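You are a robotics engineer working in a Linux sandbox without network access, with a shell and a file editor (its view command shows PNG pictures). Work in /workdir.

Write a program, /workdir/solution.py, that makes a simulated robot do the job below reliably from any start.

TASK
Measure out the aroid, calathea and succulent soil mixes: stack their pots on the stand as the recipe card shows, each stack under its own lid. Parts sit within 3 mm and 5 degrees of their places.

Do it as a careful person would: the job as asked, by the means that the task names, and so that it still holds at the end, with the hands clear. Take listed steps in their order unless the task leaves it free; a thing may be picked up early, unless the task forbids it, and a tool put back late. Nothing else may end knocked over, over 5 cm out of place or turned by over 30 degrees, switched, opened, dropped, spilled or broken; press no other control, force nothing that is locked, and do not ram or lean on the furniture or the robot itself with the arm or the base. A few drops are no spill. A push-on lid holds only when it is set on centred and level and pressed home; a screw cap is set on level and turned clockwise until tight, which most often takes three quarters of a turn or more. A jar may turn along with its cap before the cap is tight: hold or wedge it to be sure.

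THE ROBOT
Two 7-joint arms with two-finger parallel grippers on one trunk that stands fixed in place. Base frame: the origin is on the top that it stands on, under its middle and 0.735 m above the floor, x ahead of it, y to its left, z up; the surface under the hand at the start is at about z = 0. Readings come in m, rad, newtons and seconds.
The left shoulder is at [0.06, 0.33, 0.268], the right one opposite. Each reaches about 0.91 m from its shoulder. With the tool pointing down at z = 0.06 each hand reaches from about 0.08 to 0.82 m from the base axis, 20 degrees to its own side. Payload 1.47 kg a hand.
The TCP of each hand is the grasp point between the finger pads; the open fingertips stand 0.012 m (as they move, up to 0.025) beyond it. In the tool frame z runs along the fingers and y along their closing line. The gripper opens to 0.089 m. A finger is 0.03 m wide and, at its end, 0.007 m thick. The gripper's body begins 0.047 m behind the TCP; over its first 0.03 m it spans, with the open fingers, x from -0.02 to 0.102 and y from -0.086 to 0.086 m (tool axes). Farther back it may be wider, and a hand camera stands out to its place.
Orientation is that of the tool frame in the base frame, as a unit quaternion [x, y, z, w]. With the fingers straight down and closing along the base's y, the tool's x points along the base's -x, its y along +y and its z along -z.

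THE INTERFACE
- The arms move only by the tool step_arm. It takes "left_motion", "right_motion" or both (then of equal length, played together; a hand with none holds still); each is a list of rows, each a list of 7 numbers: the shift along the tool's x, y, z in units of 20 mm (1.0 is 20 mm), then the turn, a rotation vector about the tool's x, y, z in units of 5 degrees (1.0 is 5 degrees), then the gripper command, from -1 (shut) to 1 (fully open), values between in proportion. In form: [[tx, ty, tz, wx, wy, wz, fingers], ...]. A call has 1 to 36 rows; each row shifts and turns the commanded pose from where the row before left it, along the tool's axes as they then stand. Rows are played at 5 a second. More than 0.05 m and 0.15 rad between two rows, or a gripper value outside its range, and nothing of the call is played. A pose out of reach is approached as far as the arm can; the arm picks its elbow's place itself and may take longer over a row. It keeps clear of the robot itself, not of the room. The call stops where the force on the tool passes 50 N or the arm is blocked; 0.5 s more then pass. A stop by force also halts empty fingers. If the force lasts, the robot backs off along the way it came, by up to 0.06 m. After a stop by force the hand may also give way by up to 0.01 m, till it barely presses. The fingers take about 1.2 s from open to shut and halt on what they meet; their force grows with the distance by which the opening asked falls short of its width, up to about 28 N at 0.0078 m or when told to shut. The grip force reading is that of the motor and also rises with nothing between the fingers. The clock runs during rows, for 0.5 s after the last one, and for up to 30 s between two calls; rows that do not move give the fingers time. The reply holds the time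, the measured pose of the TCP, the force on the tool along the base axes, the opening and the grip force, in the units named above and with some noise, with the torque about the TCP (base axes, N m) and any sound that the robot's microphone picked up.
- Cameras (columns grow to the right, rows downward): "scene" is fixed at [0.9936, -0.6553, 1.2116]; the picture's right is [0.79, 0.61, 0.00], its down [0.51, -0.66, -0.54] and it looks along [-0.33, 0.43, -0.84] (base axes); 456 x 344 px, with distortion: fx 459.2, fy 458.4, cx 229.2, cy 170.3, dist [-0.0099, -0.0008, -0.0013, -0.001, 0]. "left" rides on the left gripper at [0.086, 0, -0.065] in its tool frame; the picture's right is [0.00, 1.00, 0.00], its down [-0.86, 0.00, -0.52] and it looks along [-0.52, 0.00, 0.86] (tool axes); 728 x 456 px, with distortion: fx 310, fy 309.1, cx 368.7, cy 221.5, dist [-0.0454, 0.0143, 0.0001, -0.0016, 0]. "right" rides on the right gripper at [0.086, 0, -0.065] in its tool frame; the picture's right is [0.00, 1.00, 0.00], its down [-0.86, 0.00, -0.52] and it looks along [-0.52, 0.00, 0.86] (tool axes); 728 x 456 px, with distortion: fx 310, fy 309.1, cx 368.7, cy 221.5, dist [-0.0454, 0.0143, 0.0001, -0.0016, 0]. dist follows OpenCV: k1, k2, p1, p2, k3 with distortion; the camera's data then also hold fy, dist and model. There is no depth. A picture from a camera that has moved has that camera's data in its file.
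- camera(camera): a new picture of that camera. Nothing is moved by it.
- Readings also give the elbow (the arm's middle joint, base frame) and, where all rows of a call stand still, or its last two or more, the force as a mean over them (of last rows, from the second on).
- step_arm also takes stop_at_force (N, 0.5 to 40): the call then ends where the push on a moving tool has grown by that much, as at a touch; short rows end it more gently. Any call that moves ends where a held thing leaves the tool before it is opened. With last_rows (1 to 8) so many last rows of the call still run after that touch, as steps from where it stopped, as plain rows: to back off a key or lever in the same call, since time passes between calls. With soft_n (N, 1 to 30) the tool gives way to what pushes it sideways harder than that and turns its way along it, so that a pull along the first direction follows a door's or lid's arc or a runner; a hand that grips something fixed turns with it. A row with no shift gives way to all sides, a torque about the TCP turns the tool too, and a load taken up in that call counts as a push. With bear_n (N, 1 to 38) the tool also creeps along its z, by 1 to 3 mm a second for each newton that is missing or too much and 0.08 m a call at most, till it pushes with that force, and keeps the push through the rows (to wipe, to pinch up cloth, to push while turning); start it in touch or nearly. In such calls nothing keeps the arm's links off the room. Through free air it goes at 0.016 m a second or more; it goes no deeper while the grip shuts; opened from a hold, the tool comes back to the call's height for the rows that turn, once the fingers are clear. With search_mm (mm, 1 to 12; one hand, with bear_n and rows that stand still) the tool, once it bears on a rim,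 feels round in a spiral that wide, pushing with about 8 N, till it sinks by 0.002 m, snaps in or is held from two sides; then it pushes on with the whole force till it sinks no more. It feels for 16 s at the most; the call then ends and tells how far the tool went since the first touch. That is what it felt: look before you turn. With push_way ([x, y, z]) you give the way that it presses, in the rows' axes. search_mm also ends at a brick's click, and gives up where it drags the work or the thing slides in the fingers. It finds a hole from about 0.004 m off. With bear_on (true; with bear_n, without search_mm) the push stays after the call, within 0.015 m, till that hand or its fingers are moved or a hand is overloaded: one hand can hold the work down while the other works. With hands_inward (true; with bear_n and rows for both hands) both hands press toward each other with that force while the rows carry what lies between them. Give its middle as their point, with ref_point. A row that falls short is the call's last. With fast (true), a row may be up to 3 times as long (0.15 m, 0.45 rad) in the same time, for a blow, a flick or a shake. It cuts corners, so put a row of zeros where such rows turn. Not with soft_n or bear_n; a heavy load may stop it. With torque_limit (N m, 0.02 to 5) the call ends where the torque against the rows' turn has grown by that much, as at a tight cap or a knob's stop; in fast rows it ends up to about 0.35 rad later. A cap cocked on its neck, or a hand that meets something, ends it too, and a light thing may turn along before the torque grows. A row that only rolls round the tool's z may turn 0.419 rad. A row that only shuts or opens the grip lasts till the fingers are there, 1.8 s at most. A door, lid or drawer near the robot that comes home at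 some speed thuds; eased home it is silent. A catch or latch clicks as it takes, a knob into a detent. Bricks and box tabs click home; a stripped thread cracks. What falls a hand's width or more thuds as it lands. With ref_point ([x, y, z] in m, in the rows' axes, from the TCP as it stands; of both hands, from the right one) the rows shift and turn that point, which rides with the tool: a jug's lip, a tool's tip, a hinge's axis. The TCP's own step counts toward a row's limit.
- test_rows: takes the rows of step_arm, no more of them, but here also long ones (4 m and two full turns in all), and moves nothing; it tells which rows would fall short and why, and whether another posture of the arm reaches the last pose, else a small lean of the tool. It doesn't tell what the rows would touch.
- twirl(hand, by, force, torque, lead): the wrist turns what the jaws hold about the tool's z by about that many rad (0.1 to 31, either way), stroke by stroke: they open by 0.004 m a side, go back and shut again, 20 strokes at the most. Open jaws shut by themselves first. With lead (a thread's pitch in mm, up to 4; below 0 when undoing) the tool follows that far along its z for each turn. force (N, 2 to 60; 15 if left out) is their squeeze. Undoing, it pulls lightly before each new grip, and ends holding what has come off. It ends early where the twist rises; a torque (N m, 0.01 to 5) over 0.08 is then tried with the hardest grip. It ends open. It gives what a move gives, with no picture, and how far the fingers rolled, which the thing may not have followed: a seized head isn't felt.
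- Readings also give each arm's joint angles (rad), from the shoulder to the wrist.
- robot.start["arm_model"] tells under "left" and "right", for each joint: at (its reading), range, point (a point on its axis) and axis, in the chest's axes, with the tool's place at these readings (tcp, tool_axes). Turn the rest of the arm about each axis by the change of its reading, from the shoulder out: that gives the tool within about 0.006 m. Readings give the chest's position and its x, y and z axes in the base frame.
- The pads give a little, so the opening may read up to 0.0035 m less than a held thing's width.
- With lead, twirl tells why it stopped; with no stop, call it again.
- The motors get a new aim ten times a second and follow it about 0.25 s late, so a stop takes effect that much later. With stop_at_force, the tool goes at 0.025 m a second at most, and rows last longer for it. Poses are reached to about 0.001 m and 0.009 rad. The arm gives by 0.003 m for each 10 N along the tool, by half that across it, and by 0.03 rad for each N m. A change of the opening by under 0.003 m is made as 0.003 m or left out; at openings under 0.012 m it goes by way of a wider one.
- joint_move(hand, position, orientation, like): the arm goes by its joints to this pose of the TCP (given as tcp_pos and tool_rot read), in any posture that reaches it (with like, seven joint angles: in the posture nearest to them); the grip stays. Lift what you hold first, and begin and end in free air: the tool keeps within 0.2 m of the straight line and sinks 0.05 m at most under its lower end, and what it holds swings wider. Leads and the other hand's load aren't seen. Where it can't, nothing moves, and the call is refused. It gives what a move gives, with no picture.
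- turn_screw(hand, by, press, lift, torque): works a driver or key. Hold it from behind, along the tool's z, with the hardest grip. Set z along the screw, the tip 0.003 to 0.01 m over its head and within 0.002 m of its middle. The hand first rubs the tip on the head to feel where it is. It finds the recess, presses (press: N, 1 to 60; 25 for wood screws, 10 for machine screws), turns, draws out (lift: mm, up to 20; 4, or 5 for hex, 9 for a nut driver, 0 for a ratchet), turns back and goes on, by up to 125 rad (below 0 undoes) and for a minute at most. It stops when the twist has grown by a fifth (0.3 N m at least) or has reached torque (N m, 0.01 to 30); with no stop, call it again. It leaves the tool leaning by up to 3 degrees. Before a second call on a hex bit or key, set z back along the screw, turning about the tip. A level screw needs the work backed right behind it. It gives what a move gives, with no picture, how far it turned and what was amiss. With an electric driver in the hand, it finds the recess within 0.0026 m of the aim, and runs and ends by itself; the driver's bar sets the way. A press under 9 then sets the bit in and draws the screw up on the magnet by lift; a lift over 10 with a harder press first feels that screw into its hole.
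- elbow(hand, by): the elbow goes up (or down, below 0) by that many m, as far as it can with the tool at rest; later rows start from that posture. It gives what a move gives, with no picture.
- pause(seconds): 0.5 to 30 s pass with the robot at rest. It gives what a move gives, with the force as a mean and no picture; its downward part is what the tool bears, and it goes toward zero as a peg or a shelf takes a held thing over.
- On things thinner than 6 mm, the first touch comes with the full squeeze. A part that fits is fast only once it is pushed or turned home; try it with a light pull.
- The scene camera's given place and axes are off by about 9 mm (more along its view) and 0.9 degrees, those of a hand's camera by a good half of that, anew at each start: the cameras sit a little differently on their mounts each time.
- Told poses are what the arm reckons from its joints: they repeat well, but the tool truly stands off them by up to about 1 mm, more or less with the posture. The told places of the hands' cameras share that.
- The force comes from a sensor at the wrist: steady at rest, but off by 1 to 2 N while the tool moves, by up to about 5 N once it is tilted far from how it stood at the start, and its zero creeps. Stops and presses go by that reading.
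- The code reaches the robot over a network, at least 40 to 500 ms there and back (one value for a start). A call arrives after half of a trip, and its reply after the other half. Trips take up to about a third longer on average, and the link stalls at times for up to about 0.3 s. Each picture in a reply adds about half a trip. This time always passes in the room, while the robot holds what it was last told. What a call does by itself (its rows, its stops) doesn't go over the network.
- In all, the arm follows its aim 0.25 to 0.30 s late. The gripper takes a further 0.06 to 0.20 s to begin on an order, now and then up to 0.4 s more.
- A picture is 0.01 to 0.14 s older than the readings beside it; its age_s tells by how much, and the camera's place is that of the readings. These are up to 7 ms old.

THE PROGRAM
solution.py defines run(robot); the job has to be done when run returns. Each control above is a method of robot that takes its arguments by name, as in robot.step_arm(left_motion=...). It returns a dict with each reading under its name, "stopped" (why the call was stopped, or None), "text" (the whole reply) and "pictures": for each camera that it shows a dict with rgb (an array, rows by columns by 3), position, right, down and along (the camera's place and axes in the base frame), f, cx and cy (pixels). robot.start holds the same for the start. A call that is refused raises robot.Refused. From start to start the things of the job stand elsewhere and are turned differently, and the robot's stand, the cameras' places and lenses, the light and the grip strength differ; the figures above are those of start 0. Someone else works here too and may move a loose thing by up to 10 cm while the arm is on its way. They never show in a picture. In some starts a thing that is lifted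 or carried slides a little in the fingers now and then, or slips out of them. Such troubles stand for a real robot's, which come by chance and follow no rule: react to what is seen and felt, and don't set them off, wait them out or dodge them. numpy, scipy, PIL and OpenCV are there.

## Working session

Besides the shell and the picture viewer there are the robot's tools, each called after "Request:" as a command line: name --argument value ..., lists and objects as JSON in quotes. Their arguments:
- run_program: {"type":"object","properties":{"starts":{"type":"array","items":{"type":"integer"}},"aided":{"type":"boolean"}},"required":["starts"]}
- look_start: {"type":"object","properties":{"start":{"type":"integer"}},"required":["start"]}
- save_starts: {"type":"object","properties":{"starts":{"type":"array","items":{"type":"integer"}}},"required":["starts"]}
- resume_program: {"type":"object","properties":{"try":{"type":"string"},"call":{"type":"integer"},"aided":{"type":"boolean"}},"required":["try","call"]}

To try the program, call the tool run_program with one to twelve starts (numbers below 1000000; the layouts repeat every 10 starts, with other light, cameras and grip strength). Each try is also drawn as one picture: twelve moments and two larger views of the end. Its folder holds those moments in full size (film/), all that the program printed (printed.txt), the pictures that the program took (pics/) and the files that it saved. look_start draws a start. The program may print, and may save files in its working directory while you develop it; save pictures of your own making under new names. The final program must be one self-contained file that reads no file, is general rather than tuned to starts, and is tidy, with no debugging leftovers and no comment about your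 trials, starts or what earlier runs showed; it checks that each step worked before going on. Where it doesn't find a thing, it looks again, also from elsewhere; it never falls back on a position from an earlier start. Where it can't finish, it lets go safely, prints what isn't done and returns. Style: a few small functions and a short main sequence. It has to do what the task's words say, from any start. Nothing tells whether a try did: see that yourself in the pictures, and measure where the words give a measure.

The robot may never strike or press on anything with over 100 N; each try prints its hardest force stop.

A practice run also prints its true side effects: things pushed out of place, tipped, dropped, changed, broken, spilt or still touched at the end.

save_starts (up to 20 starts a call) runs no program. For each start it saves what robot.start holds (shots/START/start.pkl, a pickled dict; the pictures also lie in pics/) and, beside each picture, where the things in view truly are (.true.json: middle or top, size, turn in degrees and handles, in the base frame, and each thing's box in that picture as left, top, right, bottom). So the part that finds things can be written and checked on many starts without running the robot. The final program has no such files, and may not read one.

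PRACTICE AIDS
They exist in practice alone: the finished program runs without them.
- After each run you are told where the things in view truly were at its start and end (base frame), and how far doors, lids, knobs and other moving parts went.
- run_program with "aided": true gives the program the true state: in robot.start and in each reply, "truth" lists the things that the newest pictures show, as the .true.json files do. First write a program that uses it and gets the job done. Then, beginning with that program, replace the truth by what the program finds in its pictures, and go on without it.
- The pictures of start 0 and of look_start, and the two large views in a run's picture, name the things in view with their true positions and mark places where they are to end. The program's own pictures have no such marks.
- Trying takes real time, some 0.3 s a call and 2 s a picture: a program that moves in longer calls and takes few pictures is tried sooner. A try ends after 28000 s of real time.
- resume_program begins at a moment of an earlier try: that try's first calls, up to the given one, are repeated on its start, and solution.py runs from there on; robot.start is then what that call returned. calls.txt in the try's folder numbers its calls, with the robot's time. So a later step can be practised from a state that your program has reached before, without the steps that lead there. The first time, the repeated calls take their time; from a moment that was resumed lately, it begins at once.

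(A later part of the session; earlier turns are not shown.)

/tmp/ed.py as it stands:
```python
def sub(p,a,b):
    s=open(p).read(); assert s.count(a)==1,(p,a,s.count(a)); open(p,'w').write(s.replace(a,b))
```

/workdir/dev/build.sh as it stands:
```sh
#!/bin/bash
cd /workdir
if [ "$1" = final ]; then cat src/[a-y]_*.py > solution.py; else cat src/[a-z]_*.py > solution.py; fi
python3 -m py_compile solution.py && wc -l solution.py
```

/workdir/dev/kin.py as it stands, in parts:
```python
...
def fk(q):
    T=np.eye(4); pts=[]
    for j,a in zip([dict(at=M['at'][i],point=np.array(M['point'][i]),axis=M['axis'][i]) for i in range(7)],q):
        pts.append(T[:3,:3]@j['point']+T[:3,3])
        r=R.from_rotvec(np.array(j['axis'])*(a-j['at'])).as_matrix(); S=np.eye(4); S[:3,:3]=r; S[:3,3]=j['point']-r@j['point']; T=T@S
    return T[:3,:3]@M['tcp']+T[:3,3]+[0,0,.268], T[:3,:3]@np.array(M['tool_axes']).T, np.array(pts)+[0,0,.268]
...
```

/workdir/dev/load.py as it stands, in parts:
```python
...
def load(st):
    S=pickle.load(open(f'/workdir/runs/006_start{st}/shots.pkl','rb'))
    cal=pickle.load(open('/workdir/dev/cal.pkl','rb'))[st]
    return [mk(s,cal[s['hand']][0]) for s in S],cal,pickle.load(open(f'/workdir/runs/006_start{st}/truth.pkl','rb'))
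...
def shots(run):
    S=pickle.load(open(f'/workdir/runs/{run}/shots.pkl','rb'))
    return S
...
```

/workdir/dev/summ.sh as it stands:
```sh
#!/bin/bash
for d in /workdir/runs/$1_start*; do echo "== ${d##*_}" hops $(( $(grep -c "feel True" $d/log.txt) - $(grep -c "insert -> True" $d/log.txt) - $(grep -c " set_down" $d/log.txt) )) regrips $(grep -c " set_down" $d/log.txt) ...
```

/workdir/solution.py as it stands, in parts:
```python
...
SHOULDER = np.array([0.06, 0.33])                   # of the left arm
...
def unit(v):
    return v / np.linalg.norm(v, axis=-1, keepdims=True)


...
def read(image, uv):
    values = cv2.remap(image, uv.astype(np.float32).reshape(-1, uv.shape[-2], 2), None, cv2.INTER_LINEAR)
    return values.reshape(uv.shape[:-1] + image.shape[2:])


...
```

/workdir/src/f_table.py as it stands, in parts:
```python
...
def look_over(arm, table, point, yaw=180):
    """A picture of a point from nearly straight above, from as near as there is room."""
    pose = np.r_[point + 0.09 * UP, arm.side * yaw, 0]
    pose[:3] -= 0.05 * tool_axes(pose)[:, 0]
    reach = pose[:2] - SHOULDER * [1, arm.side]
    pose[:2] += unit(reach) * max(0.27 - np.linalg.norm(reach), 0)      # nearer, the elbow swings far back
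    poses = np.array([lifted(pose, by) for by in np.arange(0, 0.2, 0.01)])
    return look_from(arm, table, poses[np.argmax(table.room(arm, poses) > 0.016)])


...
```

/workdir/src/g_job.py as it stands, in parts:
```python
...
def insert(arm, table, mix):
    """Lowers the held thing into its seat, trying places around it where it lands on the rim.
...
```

Request:
run_program --starts '[91,96,98,93]' --aided true

```text
start 91: the program ran to its end; ended at 2679 s after 1113 calls; force stops 0; side effects: none; picture: runs/018_start91/film.png
truly, at the start (base frame, m): coco coir pot middle [0.527, -0.18, 0.027], turned -11.0 degrees; orchid bark pot middle [0.377, 0.321, 0.027], turned 36.0 degrees; perlite pot middle [0.508, 0.438, 0.027], turned -36.0 degrees; orchid bark pot middle [0.623, -0.275, 0.027], turned 24.0 degrees; charcoal pot middle [0.527, 0.086, 0.027], turned -12.0 degrees; aroid lid middle [0.36, 0.414, 0.019], turned -129.0 degrees; coco coir pot middle [0.537, -0.282, 0.027], turned 9.0 degrees; coco coir pot middle [0.62, 0.213, 0.027], turned 167.0 degrees; orchid bark pot middle [0.596, -0.384, 0.027], turned 91.0 degrees; coco coir pot middle [0.495, 0.319, 0.027], turned 90.0 degrees; perlite pot middle [0.56, -0.107, 0.027], turned 89.0 degrees; calathea lid middle [0.634, -0.052, 0.019], turned -18.0 degrees; grit pot middle [0.633, 0.395, 0.027], turned 35.0 degrees; coco coir pot middle [0.633, 0.086, 0.027], turned -2.0 degrees; grit pot middle [0.382, -0.238, 0.027], turned -14.0 degrees; perlite pot middle [0.384, -0.381, 0.027], turned -139.0 degrees
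truly, at the end (base frame, m): coco coir pot middle [0.401, 0.016, 0.081], turned -27.0 degrees; orchid bark pot middle [0.402, -0.076, 0.081], turned 155.0 degrees; perlite pot middle [0.401, 0.108, 0.141], turned -18.0 degrees; orchid bark pot middle [0.401, 0.015, 0.111], turned 27.0 degrees; charcoal pot middle [0.403, -0.076, 0.171], turned 44.0 degrees; aroid lid middle [0.403, -0.076, 0.193], turned -129.0 degrees; coco coir pot middle [0.401, 0.015, 0.141], turned 9.0 degrees; coco coir pot middle [0.401, -0.077, 0.051], turned 168.0 degrees; orchid bark pot middle [0.403, -0.076, 0.141], turned 154.0 degrees; coco coir pot middle [0.401, 0.108, 0.081], turned 91.0 degrees; perlite pot middle [0.402, -0.076, 0.111], turned 143.0 degrees; calathea lid middle [0.402, 0.015, 0.193], turned -18.0 degrees; grit pot middle [0.401, 0.108, 0.051], turned -51.0 degrees; coco coir pot middle [0.401, 0.016, 0.051], turned -2.0 degrees; grit pot middle [0.401, 0.108, 0.111], turned -13.0 degrees; perlite pot middle [0.401, 0.015, 0.171], turned -139.0 degrees
Setback: test mischief done.
Setback: test slip.
Setback: the grit was not on its stack.
Setback: a part had fallen over.
Setback: test slip.
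Setback: the bark was not on its stack.
Setback: the part was no longer in its place.
Setback: there was no room to grip the part.
Setback: a part had fallen over.
Setback: test slip.
Setback: the perlite was not on its stack.
Setback: a part had fallen over.
Setback: test slip.
Setback: the bark was not on its stack.
Setback: a part had fallen over.
The three stacks stand under their lids.

start 96: the program ran to its end; ended at 2614 s after 1183 calls; force stops 0; side effects: pressed on wally- with the arm or base; picture: runs/018_start96/film.png
truly, at the start (base frame, m): coco coir pot middle [0.342, -0.197, 0.027], turned 82.0 degrees; orchid bark pot middle [0.358, 0.31, 0.027], turned -106.0 degrees; perlite pot middle [0.588, 0.532, 0.027], turned 65.0 degrees; orchid bark pot middle [0.439, -0.279, 0.027], turned 9.0 degrees; charcoal pot middle [0.635, 0.197, 0.027], turned -80.0 degrees; aroid lid middle [0.569, 0.4, 0.019], turned -15.0 degrees; coco coir pot middle [0.549, -0.206, 0.027], turned -158.0 degrees; coco coir pot middle [0.551, 0.237, 0.027], turned -15.0 degrees; orchid bark pot middle [0.344, -0.277, 0.027], turned -16.0 degrees; coco coir pot middle [0.381, 0.392, 0.027], turned 178.0 degrees; perlite pot middle [0.63, -0.179, 0.027], turned 68.0 degrees; calathea lid middle [0.531, 0.16, 0.019], turned 6.0 degrees; grit pot middle [0.481, 0.413, 0.027], turned -22.0 degrees; coco coir pot middle [0.629, 0.321, 0.027], turned 17.0 degrees; grit pot middle [0.521, 0.029, 0.027], turned -15.0 degrees; perlite pot middle [0.388, -0.09, 0.027], turned -59.0 degrees
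truly, at the end (base frame, m): coco coir pot middle [0.401, 0.023, 0.051], turned 128.0 degrees; orchid bark pot middle [0.358, 0.31, 0.027], turned -106.0 degrees; perlite pot middle [0.288, 0.53, 0.018], turned 64.0 degrees; orchid bark pot middle [0.401, 0.024, 0.081], turned 8.0 degrees; charcoal pot middle [0.635, 0.197, 0.027], turned -80.0 degrees; aroid lid middle [0.569, 0.4, 0.019], turned -15.0 degrees; coco coir pot middle [0.402, 0.207, 0.081], turned 177.0 degrees; coco coir pot middle [0.402, 0.115, 0.051], turned 61.0 degrees; orchid bark pot middle [0.402, 0.115, 0.111], turned -16.0 degrees; coco coir pot middle [0.381, 0.392, 0.027], turned 178.0 degrees; perlite pot middle [0.63, -0.179, 0.027], turned 68.0 degrees; calathea lid middle [0.549, 0.156, 0.019], turned 6.0 degrees; grit pot middle [0.402, 0.207, 0.051], turned -22.0 degrees; coco coir pot middle [0.402, 0.115, 0.081], turned 17.0 degrees; grit pot middle [0.402, 0.208, 0.111], turned 56.0 degrees; perlite pot middle [0.402, 0.024, 0.111], turned 16.0 degrees
Setback: test mischief done.
Setback: test slip.
Setback: the coir was not on its stack.
Setback: a part had fallen over.
Setback: test slip.
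Setback: test slip.
Setback: the grit was not on its stack.
Setback: a part had fallen over.
Setback: stopped in row 11 (left hand): the arm was blocked (forearm on something outside); the commanded pose is now the measured one.
Setback: stopped in row 10 (left hand): the arm was blocked (forearm on something outside); the commanded pose is now the measured one.
Setback: stopped in row 10 (left hand): the arm was blocked (forearm on something outside); the commanded pose is now the measured one.
Setback: stopped in row 11 (left hand): the arm was blocked (forearm on something outside); the commanded pose is now the measured one.
Setback: stopped in row 10 (left hand): the arm was blocked (forearm on something outside); the commanded pose is now the measured one.
Setback: stopped in row 11 (left hand): the arm was blocked (forearm on something outside); the commanded pose is now the measured one.
Setback: stopped in row 10 (left hand): the arm was blocked (forearm on something outside); the commanded pose is now the measured one.
Setback: stopped in row 10 (left hand): the arm was blocked (forearm on something outside); the commanded pose is now the measured one.
Setback: stopped in row 10 (left hand): the arm was blocked (forearm on something outside); the commanded pose is now the measured one.
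Setback: stopped in row 10 (left hand): the arm was blocked (forearm on something outside); the commanded pose is now the measured one.
Setback: stopped in row 11 (left hand): the arm was blocked (forearm on something outside); the commanded pose is now the measured one.
Setback: stopped in row 10 (left hand): the arm was blocked (forearm on something outside); the commanded pose is now the measured one.
Setback: stopped in row 10 (left hand): the arm was blocked (forearm on something outside); the commanded pose is now the measured one.
Setback: stopped in row 10 (left hand): the arm was blocked (forearm on something outside); the commanded pose is now the measured one.
Not done: bark for aroid, coir for calathea, perlite for succulent, charcoal for aroid, perlite for calathea, aroid for aroid, calathea for calathea, succulent for succulent.

start 98: the program ran to its end; ended at 2036 s after 1045 calls; force stops 0; side effects: none; picture: runs/018_start98/film.png
truly, at the start (base frame, m): coco coir pot middle [0.635, -0.201, 0.027], turned 0.0 degrees; orchid bark pot middle [0.599, 0.022, 0.027], turned 169.0 degrees; perlite pot middle [0.56, 0.317, 0.027], turned -160.0 degrees; orchid bark pot middle [0.579, -0.421, 0.027], turned -163.0 degrees; charcoal pot middle [0.366, 0.387, 0.027], turned -42.0 degrees; aroid lid middle [0.496, 0.403, 0.019], turned -22.0 degrees; coco coir pot middle [0.483, -0.28, 0.027], turned 140.0 degrees; coco coir pot middle [0.33, 0.302, 0.027], turned -98.0 degrees; orchid bark pot middle [0.427, -0.413, 0.027], turned -95.0 degrees; coco coir pot middle [0.389, 0.22, 0.027], turned -109.0 degrees; perlite pot middle [0.512, 0.032, 0.027], turned 109.0 degrees; calathea lid middle [0.374, -0.169, 0.019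], turned -85.0 degrees; grit pot middle [0.584, 0.409, 0.027], turned -157.0 degrees; coco coir pot middle [0.574, 0.156, 0.027], turned -34.0 degrees; grit pot middle [0.615, -0.07, 0.027], turned -36.0 degrees; perlite pot middle [0.528, -0.09, 0.027], turned 113.0 degrees
truly, at the end (base frame, m): coco coir pot middle [0.402, 0.015, 0.081], turned -89.0 degrees; orchid bark pot middle [0.402, -0.077, 0.081], turned 169.0 degrees; perlite pot middle [0.402, 0.106, 0.141], turned 130.0 degrees; orchid bark pot middle [0.402, -0.078, 0.141], turned -162.0 degrees; charcoal pot middle [0.402, -0.078, 0.171], turned -43.0 degrees; aroid lid middle [0.402, -0.079, 0.193], turned -23.0 degrees; coco coir pot middle [0.401, 0.015, 0.141], turned 140.0 degrees; coco coir pot middle [0.401, 0.106, 0.081], turned -128.0 degrees; orchid bark pot middle [0.401, 0.015, 0.111], turned -50.0 degrees; coco coir pot middle [0.401, -0.077, 0.051], turned -169.0 degrees; perlite pot middle [0.401, 0.015, 0.171], turned 125.0 degrees; calathea lid middle [0.401, 0.015, 0.193], turned -9.0 degrees; grit pot middle [0.401, 0.106, 0.111], turned 173.0 degrees; coco coir pot middle [0.402, 0.015, 0.051], turned -34.0 degrees; grit pot middle [0.401, 0.106, 0.051], turned -7.0 degrees; perlite pot middle [0.402, -0.077, 0.111], turned 138.0 degrees
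Setback: test mischief done.
Setback: test slip.
Setback: the coir was not on its stack.
Setback: test slip.
Setback: the coir was not on its stack.
Setback: the part was no longer in its place.
Setback: a part had fallen over.
Setback: test slip.
Setback: the perlite was not on its stack.
Setback: a part had fallen over.
Setback: test slip.
Setback: the perlite was not on its stack.
Setback: a part had fallen over.
The three stacks stand under their lids.

start 93: the program ran to its end; ended at 2864 s after 1120 calls; force stops 0; side effects: none; picture: runs/018_start93/film.png
truly, at the start (base frame, m): coco coir pot middle [0.635, -0.254, 0.027], turned 180.0 degrees; orchid bark pot middle [0.49, 0.261, 0.027], turned -30.0 degrees; perlite pot middle [0.633, 0.311, 0.027], turned 13.0 degrees; orchid bark pot middle [0.539, -0.274, 0.027], turned -95.0 degrees; charcoal pot middle [0.629, 0.08, 0.027], turned 104.0 degrees; aroid lid middle [0.503, 0.42, 0.019], turned 17.0 degrees; coco coir pot middle [0.342, -0.368, 0.027], turned 7.0 degrees; coco coir pot middle [0.357, 0.322, 0.027], turned 90.0 degrees; orchid bark pot middle [0.374, -0.203, 0.027], turned -12.0 degrees; coco coir pot middle [0.389, 0.22, 0.027], turned -109.0 degrees; perlite pot middle [0.477, -0.174, 0.027], turned -128.0 degrees; calathea lid middle [0.527, 0.115, 0.019], turned 65.0 degrees; grit pot middle [0.616, 0.401, 0.027], turned 22.0 degrees; coco coir pot middle [0.59, 0.229, 0.027], turned -170.0 degrees; grit pot middle [0.598, -0.386, 0.027], turned -163.0 degrees; perlite pot middle [0.57, -0.109, 0.027], turned 87.0 degrees
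truly, at the end (base frame, m): coco coir pot middle [0.4, 0.016, 0.141], turned 164.0 degrees; orchid bark pot middle [0.401, -0.077, 0.081], turned -30.0 degrees; perlite pot middle [0.4, 0.015, 0.171], turned -27.0 degrees; orchid bark pot middle [0.401, 0.015, 0.111], turned -125.0 degrees; charcoal pot middle [0.402, -0.076, 0.171], turned 103.0 degrees; aroid lid middle [0.402, -0.077, 0.193], turned 17.0 degrees; coco coir pot middle [0.401, 0.015, 0.081], turned 7.0 degrees; coco coir pot middle [0.402, 0.107, 0.081], turned 58.0 degrees; orchid bark pot middle [0.402, -0.077, 0.141], turned 77.0 degrees; coco coir pot middle [0.401, 0.015, 0.051], turned 111.0 degrees; perlite pot middle [0.402, -0.077, 0.111], turned -83.0 degrees; calathea lid middle [0.401, 0.015, 0.193], turned 63.0 degrees; grit pot middle [0.402, 0.107, 0.051], turned 22.0 degrees; coco coir pot middle [0.401, -0.077, 0.051], turned -170.0 degrees; grit pot middle [0.402, 0.107, 0.111], turned -161.0 degrees; perlite pot middle [0.402, 0.107, 0.141], turned 174.0 degrees
Setback: test mischief done.
Setback: the part was no longer in its place.
Setback: test slip.
Setback: the coir was not on its stack.
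Setback: a part had fallen over.
Setback: test slip.
Setback: the coir was not on its stack.
Setback: the part was no longer in its place.
Setback: a part had fallen over.
Setback: a part had fallen over.
Setback: test slip.
Setback: the perlite was not on its stack.
Setback: a part had fallen over.
Setback: test slip.
Setback: the bark was not on its stack.
Setback: no coir was found.
The three stacks stand under their lids.
```

```bash
cd /workdir; grep -B6 -m2 "STOP" runs/018_start96/log.txt | cut -c1-220; grep END runs/018_start9*/log.txt | cut -c1-200; grep -h "perlite top\[28" runs/018_start96/log.txt | head -3
```

```text
 658  1393    see_held -> foot[-0.6 -0.1 32.3] pitch-0.1 s0.58
 661  1399    feel True tcp-goal [ 0.2  0.4 12.5] F [0.6 0.3 0.6] foot z 93.5
 661  1399    insert -> True
 663  1402 check_stack 1
 667  1407    check_stack -> n=3 bark top[401.5 115.4 129. ] tilt0 s0.48 off [-0.1  0.3]
 669  1412 pick left perlite top[297.2 528.   45. ] tilt0 s0.27 pic 212
 670  1416 STOP left stopped in row 11 (left hand): the arm was blocked (forearm on something outside); the commanded pose is now t [294.7 515.1 160.4] 0.072
--
        calathea top[550.7 156.   29. ] tilt0 s0.55
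        coir top[382.7 392.5  45. ] tilt0 s0.52
        bark top[359.8 310.3  45. ] tilt0 s0.47
        perlite top[ 630.2 -179.4   45. ] tilt0 s0.34
        perlite top[298.7 525.8  45. ] tilt0 s0.25
 708  1489 pick left perlite top[298.7 525.8  45. ] tilt0 s0.25 pic 226
 709  1508 STOP left stopped in row 10 (left hand): the arm was blocked (forearm on something outside); the commanded pose is now t [280.2 514.6 158.4] 0.072
runs/018_start91/log.txt:1113  2679 END j1min,-j1max,elbow x,-y,z {'left': array([   6., -164.,   -8.,  -47.,   44.]), 'right': array([ -20., -166.,   -6.,  -44.,   43.])} cpu 658
runs/018_start93/log.txt:1120  2864 END j1min,-j1max,elbow x,-y,z {'left': array([ -27., -189.,   -5.,  -46.,   44.]), 'right': array([ -12., -183.,   -7.,  -43.,   45.])} cpu 732
runs/018_start96/log.txt:1183  2614 END j1min,-j1max,elbow x,-y,z {'left': array([   8., -174.,  -12.,  -47.,   44.]), 'right': array([   2., -150.,   -5.,  -43.,   42.])} cpu 616
runs/018_start98/log.txt:1045  2036 END j1min,-j1max,elbow x,-y,z {'left': array([ -16., -180.,   -7.,  -45.,   44.]), 'right': array([  -8., -156.,   -5.,  -50.,   45.])} cpu 543
```

View /workdir/runs/018_start96/film.png

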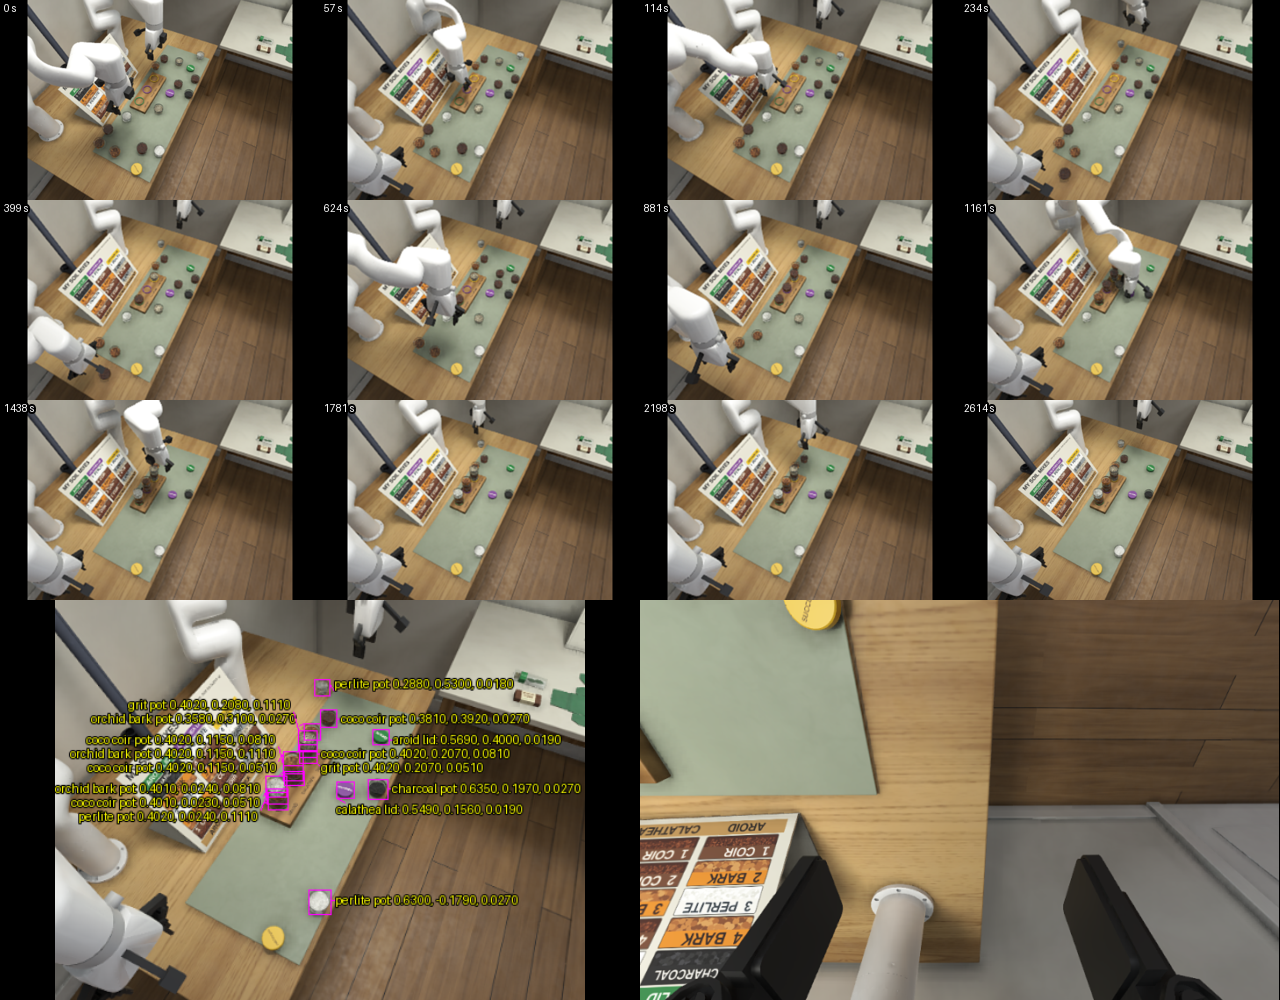

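```bash
cd /workdir; grep -h END runs/01[23]_*/log.txt | sed 's/.*END j1min,-j1max,elbow x,-y,z//; s/array//g; s/[][{}(.,)]//g; s/  */ /g' | awk '{printf "%s/%s  ", $4,$10}'; echo; cat dev/kin.py | head -50
```

```text
-5/-5  -8/-6  -6/-7  -5/-7  -8/-5  -4/-6  -5/-5  -5/-8  -7/-2  -8/-5  -5/-5  -8/-6  -6/-7  -5/-7  -8/-2  -5/-6  -5/-5  -5/-8  -7/-2  -9/-5  -5/-5  -5/-8  
import pickle, numpy as np
from scipy.spatial.transform import Rotation as R
from scipy.optimize import least_squares
np.set_printoptions(precision=2, suppress=True, linewidth=200)
st=pickle.load(open('/workdir/shots/0/start.pkl','rb'))
M=st['arm_model']['left']
def fk(q):
    T=np.eye(4); pts=[]
    for j,a in zip([dict(at=M['at'][i],point=np.array(M['point'][i]),axis=M['axis'][i]) for i in range(7)],q):
        pts.append(T[:3,:3]@j['point']+T[:3,3])
        r=R.from_rotvec(np.array(j['axis'])*(a-j['at'])).as_matrix(); S=np.eye(4); S[:3,:3]=r; S[:3,3]=j['point']-r@j['point']; T=T@S
    return T[:3,:3]@M['tcp']+T[:3,3]+[0,0,.268], T[:3,:3]@np.array(M['tool_axes']).T, np.array(pts)+[0,0,.268]
def ik(pose,j1,q0=np.array([.6,-.4,-.8,2.3,-.3,1.1,0])):
    A=R.from_euler("ZY",[pose[3],pose[4]+180],degrees=True).as_matrix()
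    def f(x):
        p,r,_=fk(np.r_[j1,x]); return np.r_[p-pose[:3],0.3*R.from_matrix(r.T@A).as_rotvec()]
    s=least_squares(f,q0[1:]); return np.r_[j1,s.x],s.cost
if __name__=="__main__":
    print(M.keys()); print(fk(st['left_joint angles']))
    for pose in ([.42,.48,.3,180,0],[.46,.45,.3,180,0],[.346,.318,.27,180,15],[.37,.3,.27,180,15],[.42,.3,.27,180,5],[.28,.35,.135,180,0],[.33,.35,.135,180,0],[.33,.35,.04,180,0],[.39,.04,.27,180,25]):
        for j1 in (0.2,0.7,1.1):
            q,c=ik(np.array(pose),j1); print(pose,q,"%.0e"%c,"elbow",fk(q)[2][3])
```

```bash
cd /workdir; cat > dev/el.py <<'EOF'
import sys,glob; sys.path.insert(0,'/workdir/dev')
from kin import *
out=[]
for f in sorted(glob.glob('/workdir/runs/01[238]_*/shots.pkl')):
    for s in pickle.load(open(f,'rb')):
        q=s['j']; p,r,pts=fk(q); side=1 if s['hand']=='left' else -1
        yaw=(side*np.degrees(np.arctan2(-s['rot'][0,1],s['rot'][1,1]))+30)%360-30
        out.append((pts[3][0],f[14:25],s['hand'],s['tag'][:3],s['tcp'],yaw,q,pts[3],p))
pickle.dump(out,open('/workdir/dev/el.pkl','wb'))
EOF
python3 dev/el.py; cat > /tmp/e.py <<'EOF'
import sys; sys.path.insert(0,'/workdir/dev')
from kin import *
O=pickle.load(open('/workdir/dev/el.pkl','rb')); O.sort(key=lambda o:o[0]); seen=set()
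for o in O[:140]:
    k=(o[2],tuple((o[4]*50).round()))
    if k in seen: continue
    seen.add(k); print('%.3f'%o[0],o[1],o[2],o[3][1:],o[4],'yaw %.0f'%o[5],'j1 %.2f'%o[6][0],'elbow',o[7],'fk',o[8])
EOF
python3 /tmp/e.py | head -24
```

```text
-0.085 013_start79 left ['look_over', 'pick'] [0.32 0.41 0.14] yaw 180 j1 0.36 elbow [-0.09  0.42  0.51] fk [0.32 0.41 0.14]
-0.084 013_start87 right ['look_over', 'pick'] [ 0.32 -0.41  0.14] yaw 180 j1 0.37 elbow [-0.08  0.42  0.51] fk [0.32 0.41 0.14]
-0.078 013_start71 left ['look_over', 'pick'] [0.32 0.42 0.12] yaw 180 j1 0.36 elbow [-0.08  0.42  0.52] fk [0.32 0.42 0.12]
-0.077 012_start64 left ['look_over', 'pick'] [0.32 0.47 0.13] yaw 180 j1 0.33 elbow [-0.08  0.42  0.52] fk [0.32 0.47 0.13]
-0.075 018_start98 left ['look_over', 'pick'] [0.32 0.39 0.13] yaw 180 j1 0.41 elbow [-0.08  0.42  0.52] fk [0.32 0.39 0.14]
-0.074 013_start72 right ['look_over', 'pick'] [ 0.32 -0.38  0.14] yaw 166 j1 0.46 elbow [-0.07  0.43  0.51] fk [0.32 0.38 0.14]
-0.067 013_start74 left ['look_over', 'pick'] [0.33 0.37 0.13] yaw 150 j1 0.55 elbow [-0.07  0.45  0.51] fk [0.33 0.37 0.13]
-0.060 013_start71 right ['look_over', 'pick'] [ 0.33 -0.38  0.14] yaw 180 j1 0.45 elbow [-0.06  0.42  0.52] fk [0.33 0.38 0.14]
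-0.059 012_start69 left ['look_over', 'pick'] [0.33 0.35 0.14] yaw 135 j1 0.62 elbow [-0.06  0.46  0.51] fk [0.33 0.35 0.13]
-0.057 012_start65 right ['look_over', 'pick'] [ 0.33 -0.33  0.14] yaw 225 j1 0.39 elbow [-0.06  0.4   0.53] fk [0.33 0.33 0.14]
-0.052 013_start70 left ['look_over', 'pick'] [0.34 0.42 0.13] yaw 180 j1 0.43 elbow [-0.05  0.42  0.53] fk [0.34 0.42 0.13]
-0.051 018_start91 left ['look_over', 'pick'] [0.33 0.32 0.14] yaw 180 j1 0.54 elbow [-0.05  0.43  0.53] fk [0.33 0.32 0.14]
-0.051 013_start73 left ['look_over', 'pick'] [0.33 0.32 0.13] yaw 180 j1 0.54 elbow [-0.05  0.43  0.53] fk [0.33 0.32 0.13]
-0.050 013_start70 right ['look_over', 'pick'] [ 0.33 -0.31  0.14] yaw 180 j1 0.55 elbow [-0.05  0.43  0.53] fk [0.33 0.31 0.14]
-0.050 018_start96 left ['overview', 'survey'] [0.4  0.32 0.27] yaw 180 j1 0.23 elbow [-0.05  0.36  0.54] fk [0.4  0.32 0.27]
-0.050 018_start98 right ['overview', 'survey'] [ 0.4  -0.32  0.27] yaw 180 j1 0.23 elbow [-0.05  0.36  0.54] fk [0.4  0.32 0.27]
-0.050 018_start91 left ['overview', 'survey'] [0.4  0.32 0.27] yaw 180 j1 0.23 elbow [-0.05  0.36  0.54] fk [0.4  0.32 0.27]
-0.050 012_start62 right ['overview', 'survey'] [ 0.4  -0.32  0.27] yaw 180 j1 0.24 elbow [-0.05  0.37  0.54] fk [0.4  0.32 0.27]
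-0.049 013_start79 right ['look_over', 'pick'] [ 0.33 -0.32  0.14] yaw 180 j1 0.55 elbow [-0.05  0.43  0.53] fk [0.33 0.32 0.14]
-0.046 018_start98 left ['overview', 'survey'] [0.4  0.28 0.27] yaw 180 j1 0.18 elbow [-0.05  0.35  0.55] fk [0.4  0.28 0.27]
-0.046 018_start96 left ['overview', 'survey'] [0.4  0.28 0.27] yaw 180 j1 0.18 elbow [-0.05  0.35  0.55] fk [0.4  0.28 0.27]
-0.046 018_start93 right ['overview', 'survey'] [ 0.4  -0.28  0.27] yaw 180 j1 0.19 elbow [-0.05  0.35  0.55] fk [0.4  0.28 0.27]
-0.046 018_start93 right ['overview', 'survey'] [ 0.4  -0.28  0.27] yaw 180 j1 0.19 elbow [-0.05  0.35  0.55] fk [0.4  0.28 0.27]
-0.045 013_start75 left ['look_over', 'pick'] [0.33 0.31 0.13] yaw 180 j1 0.58 elbow [-0.05  0.43  0.53] fk [0.33 0.31 0.13]
```

```bash
cd /workdir; python3 - <<'EOF'
exec(open('/tmp/ed.py').read())
F='src/f_table.py'
sub(F,'''    reach = pose[:2] - SHOULDER * [1, arm.side]
    pose[:2] += unit(reach) * max(0.27 - np.linalg.norm(reach), 0)      # nearer, the elbow swings far back
''','''    pose[0] = max(pose[0], 0.34)        # nearer, the elbow swings back toward the wall
''')
EOF
cp -r src keep/src_018; dev/build.sh final; awk 'length>120{print FILENAME":"FNR": "length}' src/[a-y]_*.py; python3 -m pyflakes solution.py 2>&1 | head; cat src/g_job.py
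```

```text
1033 solution.py
src/b_view.py:39: 124
src/c_fit.py:107: 126
src/c_fit.py:121: 135
src/c_fit.py:168: 126
src/d_card.py:26: 129
src/f_table.py:22: 130
src/f_table.py:27: 128
src/f_table.py:82: 123
src/f_table.py:141: 143
python3.13: No module named pyflakes

# ---------------------------------------------------------------- picking and placing

def grasp_pose(thing, yaw, pitch):
    x, y, z = thing.middle + thing.axis * 0.004
    return np.array([x, y, max(z - 0.004 + GRASP_HEIGHT - thing.height / 2, MAT_Z + 0.028), yaw, pitch])


def best_grasp(arm, table, thing):
    """The grasp with most room, and that room; the hand slants only to get room or to turn the thing over.

    A leaning thing is taken across its lean; if that is steep, with its top toward the camera."""
    arm.width = GRASP_OPENING
    outward = np.degrees(np.arctan2(arm.side * thing.top[1] - SHOULDER[1], thing.top[0] - SHOULDER[0]))
    lean, yaws = arm.side * np.degrees(np.arctan2(thing.axis[1], thing.axis[0])), np.arange(60, 301, 15)
    if 5 < thing.tilt < 170:
        yaws = (lean + np.array([180] if thing.tilt > STEEP else [0, 180]) + 30) % 360 - 30
    yaws, pitches = lattice(yaws, [-15, -25] if thing.upturned else [0, -15, -25]).reshape(-1, 2).T
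    poses = np.array([grasp_pose(thing, arm.side * yaw, pitch) for yaw, pitch in zip(yaws, pitches)])
    room = table.room(arm, poses, thing)
    merit = np.minimum(room, np.where(pitches, 0.002, 0.02)) + 2e-5 * (pitches - abs(yaws - 180))
    best = np.argmax(merit - (abs(yaws - 180 - outward) > 115))
    return poses[best], room[best]


def refit(views, thing):
    """The thing's pose from close pictures; it has to be where it was."""
    found = (fit_resting if thing.on_mat else fit_free)(views, thing)
    if found.score < SEEN or apart(found.top, thing.top) > 0.012:
        raise Setback(f"the {thing.name} was no longer in its place")
    return found


def see_held(arm, near):
    """The held thing's pose in the tool frame, as the camera sees it now."""
    view, thing = arm.look(), arm.in_room(near)
    ray, across = unit(thing.top - view.place), arm.tool[:, 1]
    shifts = [3 * ray, np.cross(ray, across), 0.5 * across]
    same = fit([view], thing, shifts)
    slid = fit([view], thing, shifts, [1.5 * across], reach=(4, 14, 1, 8))
    return arm.in_hand(slid if slid.score > 1.15 * same.score else same)


def pick(arm, table, thing):
    pose, room = best_grasp(arm, table, thing)
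    if room < -0.004:
        raise Setback(f"there was no room to grip the {thing.name}")
    above = look_over(arm, table, max(thing.top, thing.foot, key=lambda end: end[2]), arm.side * pose[3])
    found = refit([above], thing)
    over = at_least(grasp_pose(found, *pose[3:]), found.heights[1] + 0.035)
    beside = look_from(arm, table, over)
    found = refit([above, beside], found)
    if found.tilt == 0:
        found = fit([above], found, LEVEL)
    if fit([beside], found, LEVEL).score < SEEN:
        raise Setback(f"the {thing.name} was no longer in its place")
    pose = grasp_pose(found, *pose[3:])
    arm.settle(np.r_[pose[:2], over[2:]], 0.001)
    if arm.feel(pose, 0.005, 5):
        raise Setback(f"a finger met something beside the {thing.name}")
    arm.fingers(0)
    table.loose.remove(thing)
    if not abs(arm.opening - 2 * RADIUS) < 0.004:
        raise Setback(f"the {thing.name} was not gripped")
    arm.held = arm.in_hand(found)
    arm.held = replace(arm.held, top=arm.held.top * [1, 0, 1], axis=unit(arm.held.axis * [1, 0, 1]))


def check_grip(arm):
    """Takes a first look at the held thing."""
    arm.seen = see_held(arm, arm.held)
    if arm.seen.score < SEEN:
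        raise Setback(f"the {arm.held.name} was gripped badly")
    if np.linalg.norm(arm.seen.foot - arm.held.foot) > 0.003:
        arm.held = arm.seen


def sits_well(arm):
    """Whether the held thing stands upright and far enough out of the fingers to be stacked."""
    return abs(arm.held.axis[0]) < 0.07 and arm.held.foot[2] > GRASP_HEIGHT - 0.0035


def check_held(arm):
    """Follows a slide of the held thing in the fingers; tells whether it still sits well."""
    seen = see_held(arm, arm.seen)
    if seen.score < SEEN:
        raise Setback(f"the {arm.held.name} was not in the fingers as it should be")
    slid, ray = seen.foot - arm.seen.foot, unit(seen.top - CAMERA_AT)
    if abs(np.cross(slid, ray)[1]) > 0.0008 or np.linalg.norm(slid) > 0.0025:
        arm.held = replace(arm.held, top=arm.held.top + (seen.top - arm.seen.top) * [1, 0, 1],
                           axis=unit(arm.held.axis + seen.axis - arm.seen.axis))
        arm.seen = seen
    return sits_well(arm)


def let_go(arm):
    """Opens the fingers and rises clear of what they held."""
    arm.held = None
    arm.fingers(RELEASE_OPENING)
    arm.move(lifted(arm.pose, 0.05))


def free_spot(arm, table):
    """The nearest spot of the mat with room to set the held thing down."""
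    spots = table.spots(arm, MAT_Z)
    if arm.slant() > STEEP:
        spots = spots[(spots[:, 0] > FRONT_X) & (arm.side * spots[:, 1] > 0.2)]
    room = table.room(arm, np.array([arm.pose_for(spot + 0.01 * UP) for spot in spots]))
    return spots[np.argmax(np.minimum(room, 0.03) - 0.02 * apart(spots, arm.tcp))]


def set_down(arm, table):
    """Stands the held thing upright on the mat; where it meets something unseen, it tries another spot."""
    for _ in range(4):
        spot = free_spot(arm, table)
        over = arm.pose_for(spot + 0.045 * UP)
        travel(arm, table, np.r_[at_least(over, CARRY_Z)[:4], 0], CARRY_STRIDE)
        arm.move(over)
        arm.feel(arm.pose_for(spot - 0.012 * UP), 0.002, 3)
        if arm.in_room(arm.held).heights[0] < MAT_Z + 0.012:
            break
        table.loose.append(Thing(False, spot + POT_HEIGHT * UP, UP))
    table.loose.append(replace(arm.held, top=spot + arm.held.height * UP, axis=UP))
    arm.errand = None
    let_go(arm)


def make_room(arm, table, thing):
    """Where the fingers would not fit around thing, sets its nearest neighbour aside."""
    near = [other for other in table.loose if other is not thing and apart(other.middle, thing.middle) < 0.08]
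    if near and best_grasp(arm, table, thing)[1] < 0.001:
        pick(arm, table, min(near, key=lambda other: apart(other.middle, thing.middle)))
        set_down(arm, table)


def safest_way(arm, table, thing, mix):
    """The risk and the two points of the way to a stack that leads least over other things."""
    front = np.r_[FRONT_X, arm.side * max(arm.side * table.rings[mix, 1], -0.14), 0.025]
    vias, risk = table.spots(arm, front[2]), 0
    for end in (np.r_[thing.top[:2], front[2]], front):
        gaps = table.gaps(np.linspace(end, vias, 25), thing)
        risk += apart(vias, end) * (0.03 + np.clip((RADIUS + 0.01 - gaps) / 0.01, 0, 1).mean(0))
    return risk.min(), [vias[risk.argmin()], front]


def carry(arm, table, way):
    for x, y, _ in way:
        travel(arm, table, np.array([x, y, CARRY_Z, arm.side * 180, 0]), CARRY_STRIDE)


def insert(arm, table, mix):
    """Lowers the held thing into its seat, trying places around it where it lands on the rim.

    Tells whether it is in; it is not if it has slid too far in the fingers."""
    arm.errand, seat = (mix, arm.held), table.seat(arm, mix)
    over = arm.pose_for(seat + (FOOT + 0.016) * UP)
    arm.move(at_least(arm.pose, over[2]), over, stride=CARRY_STRIDE)
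    for offset in np.r_[[[0, 0, 0]], 0.0012 * circle(6), 0.0024 * circle(10)]:
        if not check_held(arm):
            return False
        arm.settle(arm.pose_for(seat + offset + (FOOT + 0.003) * UP))
        if not arm.feel(arm.pose_for(seat + offset - 0.012 * UP), 0.001, 3):
            del table.stacks[mix][-1:]
            raise Setback(f"the part that belongs under the {arm.held.name} was gone")
        if arm.in_room(arm.held).foot[2] < seat[2] + 0.0035:
            return True
        arm.move(lifted(arm.pose, 0.005))
    raise Setback(f"the {arm.held.name} did not go into its seat")


def check_stack(arm, table):
    """Looks whether the part that the arm brought sits on its stack; if it sits askew, takes it off again."""
    mix, thing = arm.errand
    seat = table.seat(arm, mix)
    expected = replace(thing, top=seat + thing.height * UP, axis=UP)
    views = [look_over(arm, table, expected.top)]
    views.append(look_from(arm, table, np.r_[expected.top + 0.055 * UP, arm.side * 180, 0]))
    seated = fit(views[:1], expected, LEVEL, reach=(3, 3))
    upright = fit(views, seated, np.eye(3))
    free = fit_free(views, fit(views, expected, 1.5 * np.eye(3), reach=(8, 8, 6)))
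    in_place = apart(seated.top, seat) < 0.004 and abs(upright.top[2] - expected.top[2]) < 0.005
    if in_place and upright.score > max(0.24, 0.8 * free.score):
        table.stacks[mix].append(replace(seated, top=seated.top - arm.rings[mix] + table.rings[mix]))
        arm.errand = None
    elif free.score > 0.25 and free.top[2] > expected.top[2] - 0.005:
        table.loose.append(free)
        pick(arm, table, free)
        set_down(arm, table)
    else:
        arm.errand = None
        raise Setback(f"the {thing.name} was not on its stack")


# ---------------------------------------------------------------- the job

def survey(arms, table, attempt):
    """Finds the stand and reads the card, unless that is done, and finds the loose parts."""
    views = []
    for arm in arms:
        park(arm, table)
    for arm in arms:
        wide = overview(arm, table, attempt)
        if arm.rings is None:
            find_stand(arm, table, wide, attempt)
        if table.recipe is None:
            find_recipe(arm, table)
        park(arm, table)
        views += wide
    table.loose = []
    table.loose = find_things(table, views)
    name_things(views, [thing for thing in table.loose if thing.on_mat], [name for *_, name in table.missing()])


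def arm_for(arms, thing):
    return arms[0] if thing.top[1] > 0 else arms[1]


def stand_up(arms, table):
    """Where a part is lacking and something has fallen, turns that toward upright for the next survey."""
    fallen = next((thing for thing in table.loose if not thing.on_mat), None)
    if fallen and sum(thing.name in LOOKS for thing in table.loose) < len(table.missing()):
        arm = arm_for(arms, fallen)
        make_room(arm, table, fallen)
        pick(arm, table, fallen)
        set_down(arm, table)
        raise Setback("a part had fallen over")


def next_part(arms, table):
    """Of the parts whose turn it is, the one with the safest way: its arm, itself, its mix and that way."""
    missing, choices = table.missing(), []
    for turn, mix, name in missing:
        for thing in table.loose:
            if turn == missing[0][0] and thing.name == name:
                arm = arm_for(arms, thing)
                risk, way = safest_way(arm, table, thing, mix)
                choices.append((risk, (arm, thing, mix, way)))
    if not choices:
        raise Setback(f"no {missing[0][2]} was found")
    return min(choices, key=lambda choice: choice[0])[1]


def add_part(arms, table):
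    """Puts the next part on its stack; one that sits badly in the fingers is set down to be taken anew."""
    arm, thing, mix, way = next_part(arms, table)
    make_room(arm, table, thing)
    pick(arm, table, thing)
    check_grip(arm)
    if sits_well(arm):
        carry(arm, table, way)
    if check_held(arm) and insert(arm, table, mix):
        let_go(arm)
        check_stack(arm, table)
    else:
        set_down(arm, table)
    park(arm, table)


def review(arm, table):
    """Looks once more whether every stack stands under its lid."""
    for stack in table.stacks:
        if fit([look_over(arm, table, stack[-1].top)], stack[-1], LEVEL, reach=(3, 3)).score < 0.35:
            stack.pop()
    park(arm, table)
    if table.missing():
        raise Setback("a stack had come apart")


def build(arms, table, attempt):
    survey(arms, table, attempt)
    stand_up(arms, table)
    for _ in range(len(table.missing()) + 8):
        if not table.missing():
            return review(arms[0], table)
        add_part(arms, table)
    raise Setback("the parts kept sitting badly in the fingers")


def back_off(arm, table):
    """Sets down what is still held, and takes the open hand out of the way."""
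    if arm.width < RELEASE_OPENING:
        if arm.grips() and arm.held and arm.tcp[2] > 0.05:
            set_down(arm, table)
        else:
            let_go(arm)
    if arm.errand:
        check_stack(arm, table)
    park(arm, table)


def give_up(arm):
    """Lowers what is still held until it rests on something, and lets go."""
    if arm.width < RELEASE_OPENING:
        arm.feel(np.r_[arm.tcp[:2], MAT_Z + 0.028, arm.pose[3:]], 0.002, 3)
        let_go(arm)


def works(step, *arguments):
    try:
        step(*arguments)
    except Setback as setback:
        print(f"Setback: {setback}.")
        return False
    return True


def run(robot):
    arms, table = [Arm(robot, "left"), Arm(robot, "right")], Table()
    for arm in arms:
        works(arm.rest)
    for attempt in range(ATTEMPTS):
        if works(build, arms, table, attempt):
            print("The three stacks stand under their lids.")
            return
        if not all(any(works(back_off, arm, table) for _ in range(4)) for arm in arms):
            break
    for arm in arms:
        works(give_up, arm)
    left = ", ".join(f"{name} for {MIXES[mix]}" for _, mix, name in table.missing()) if table.recipe else "everything"
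    print(f"Not done: {left}.")
```

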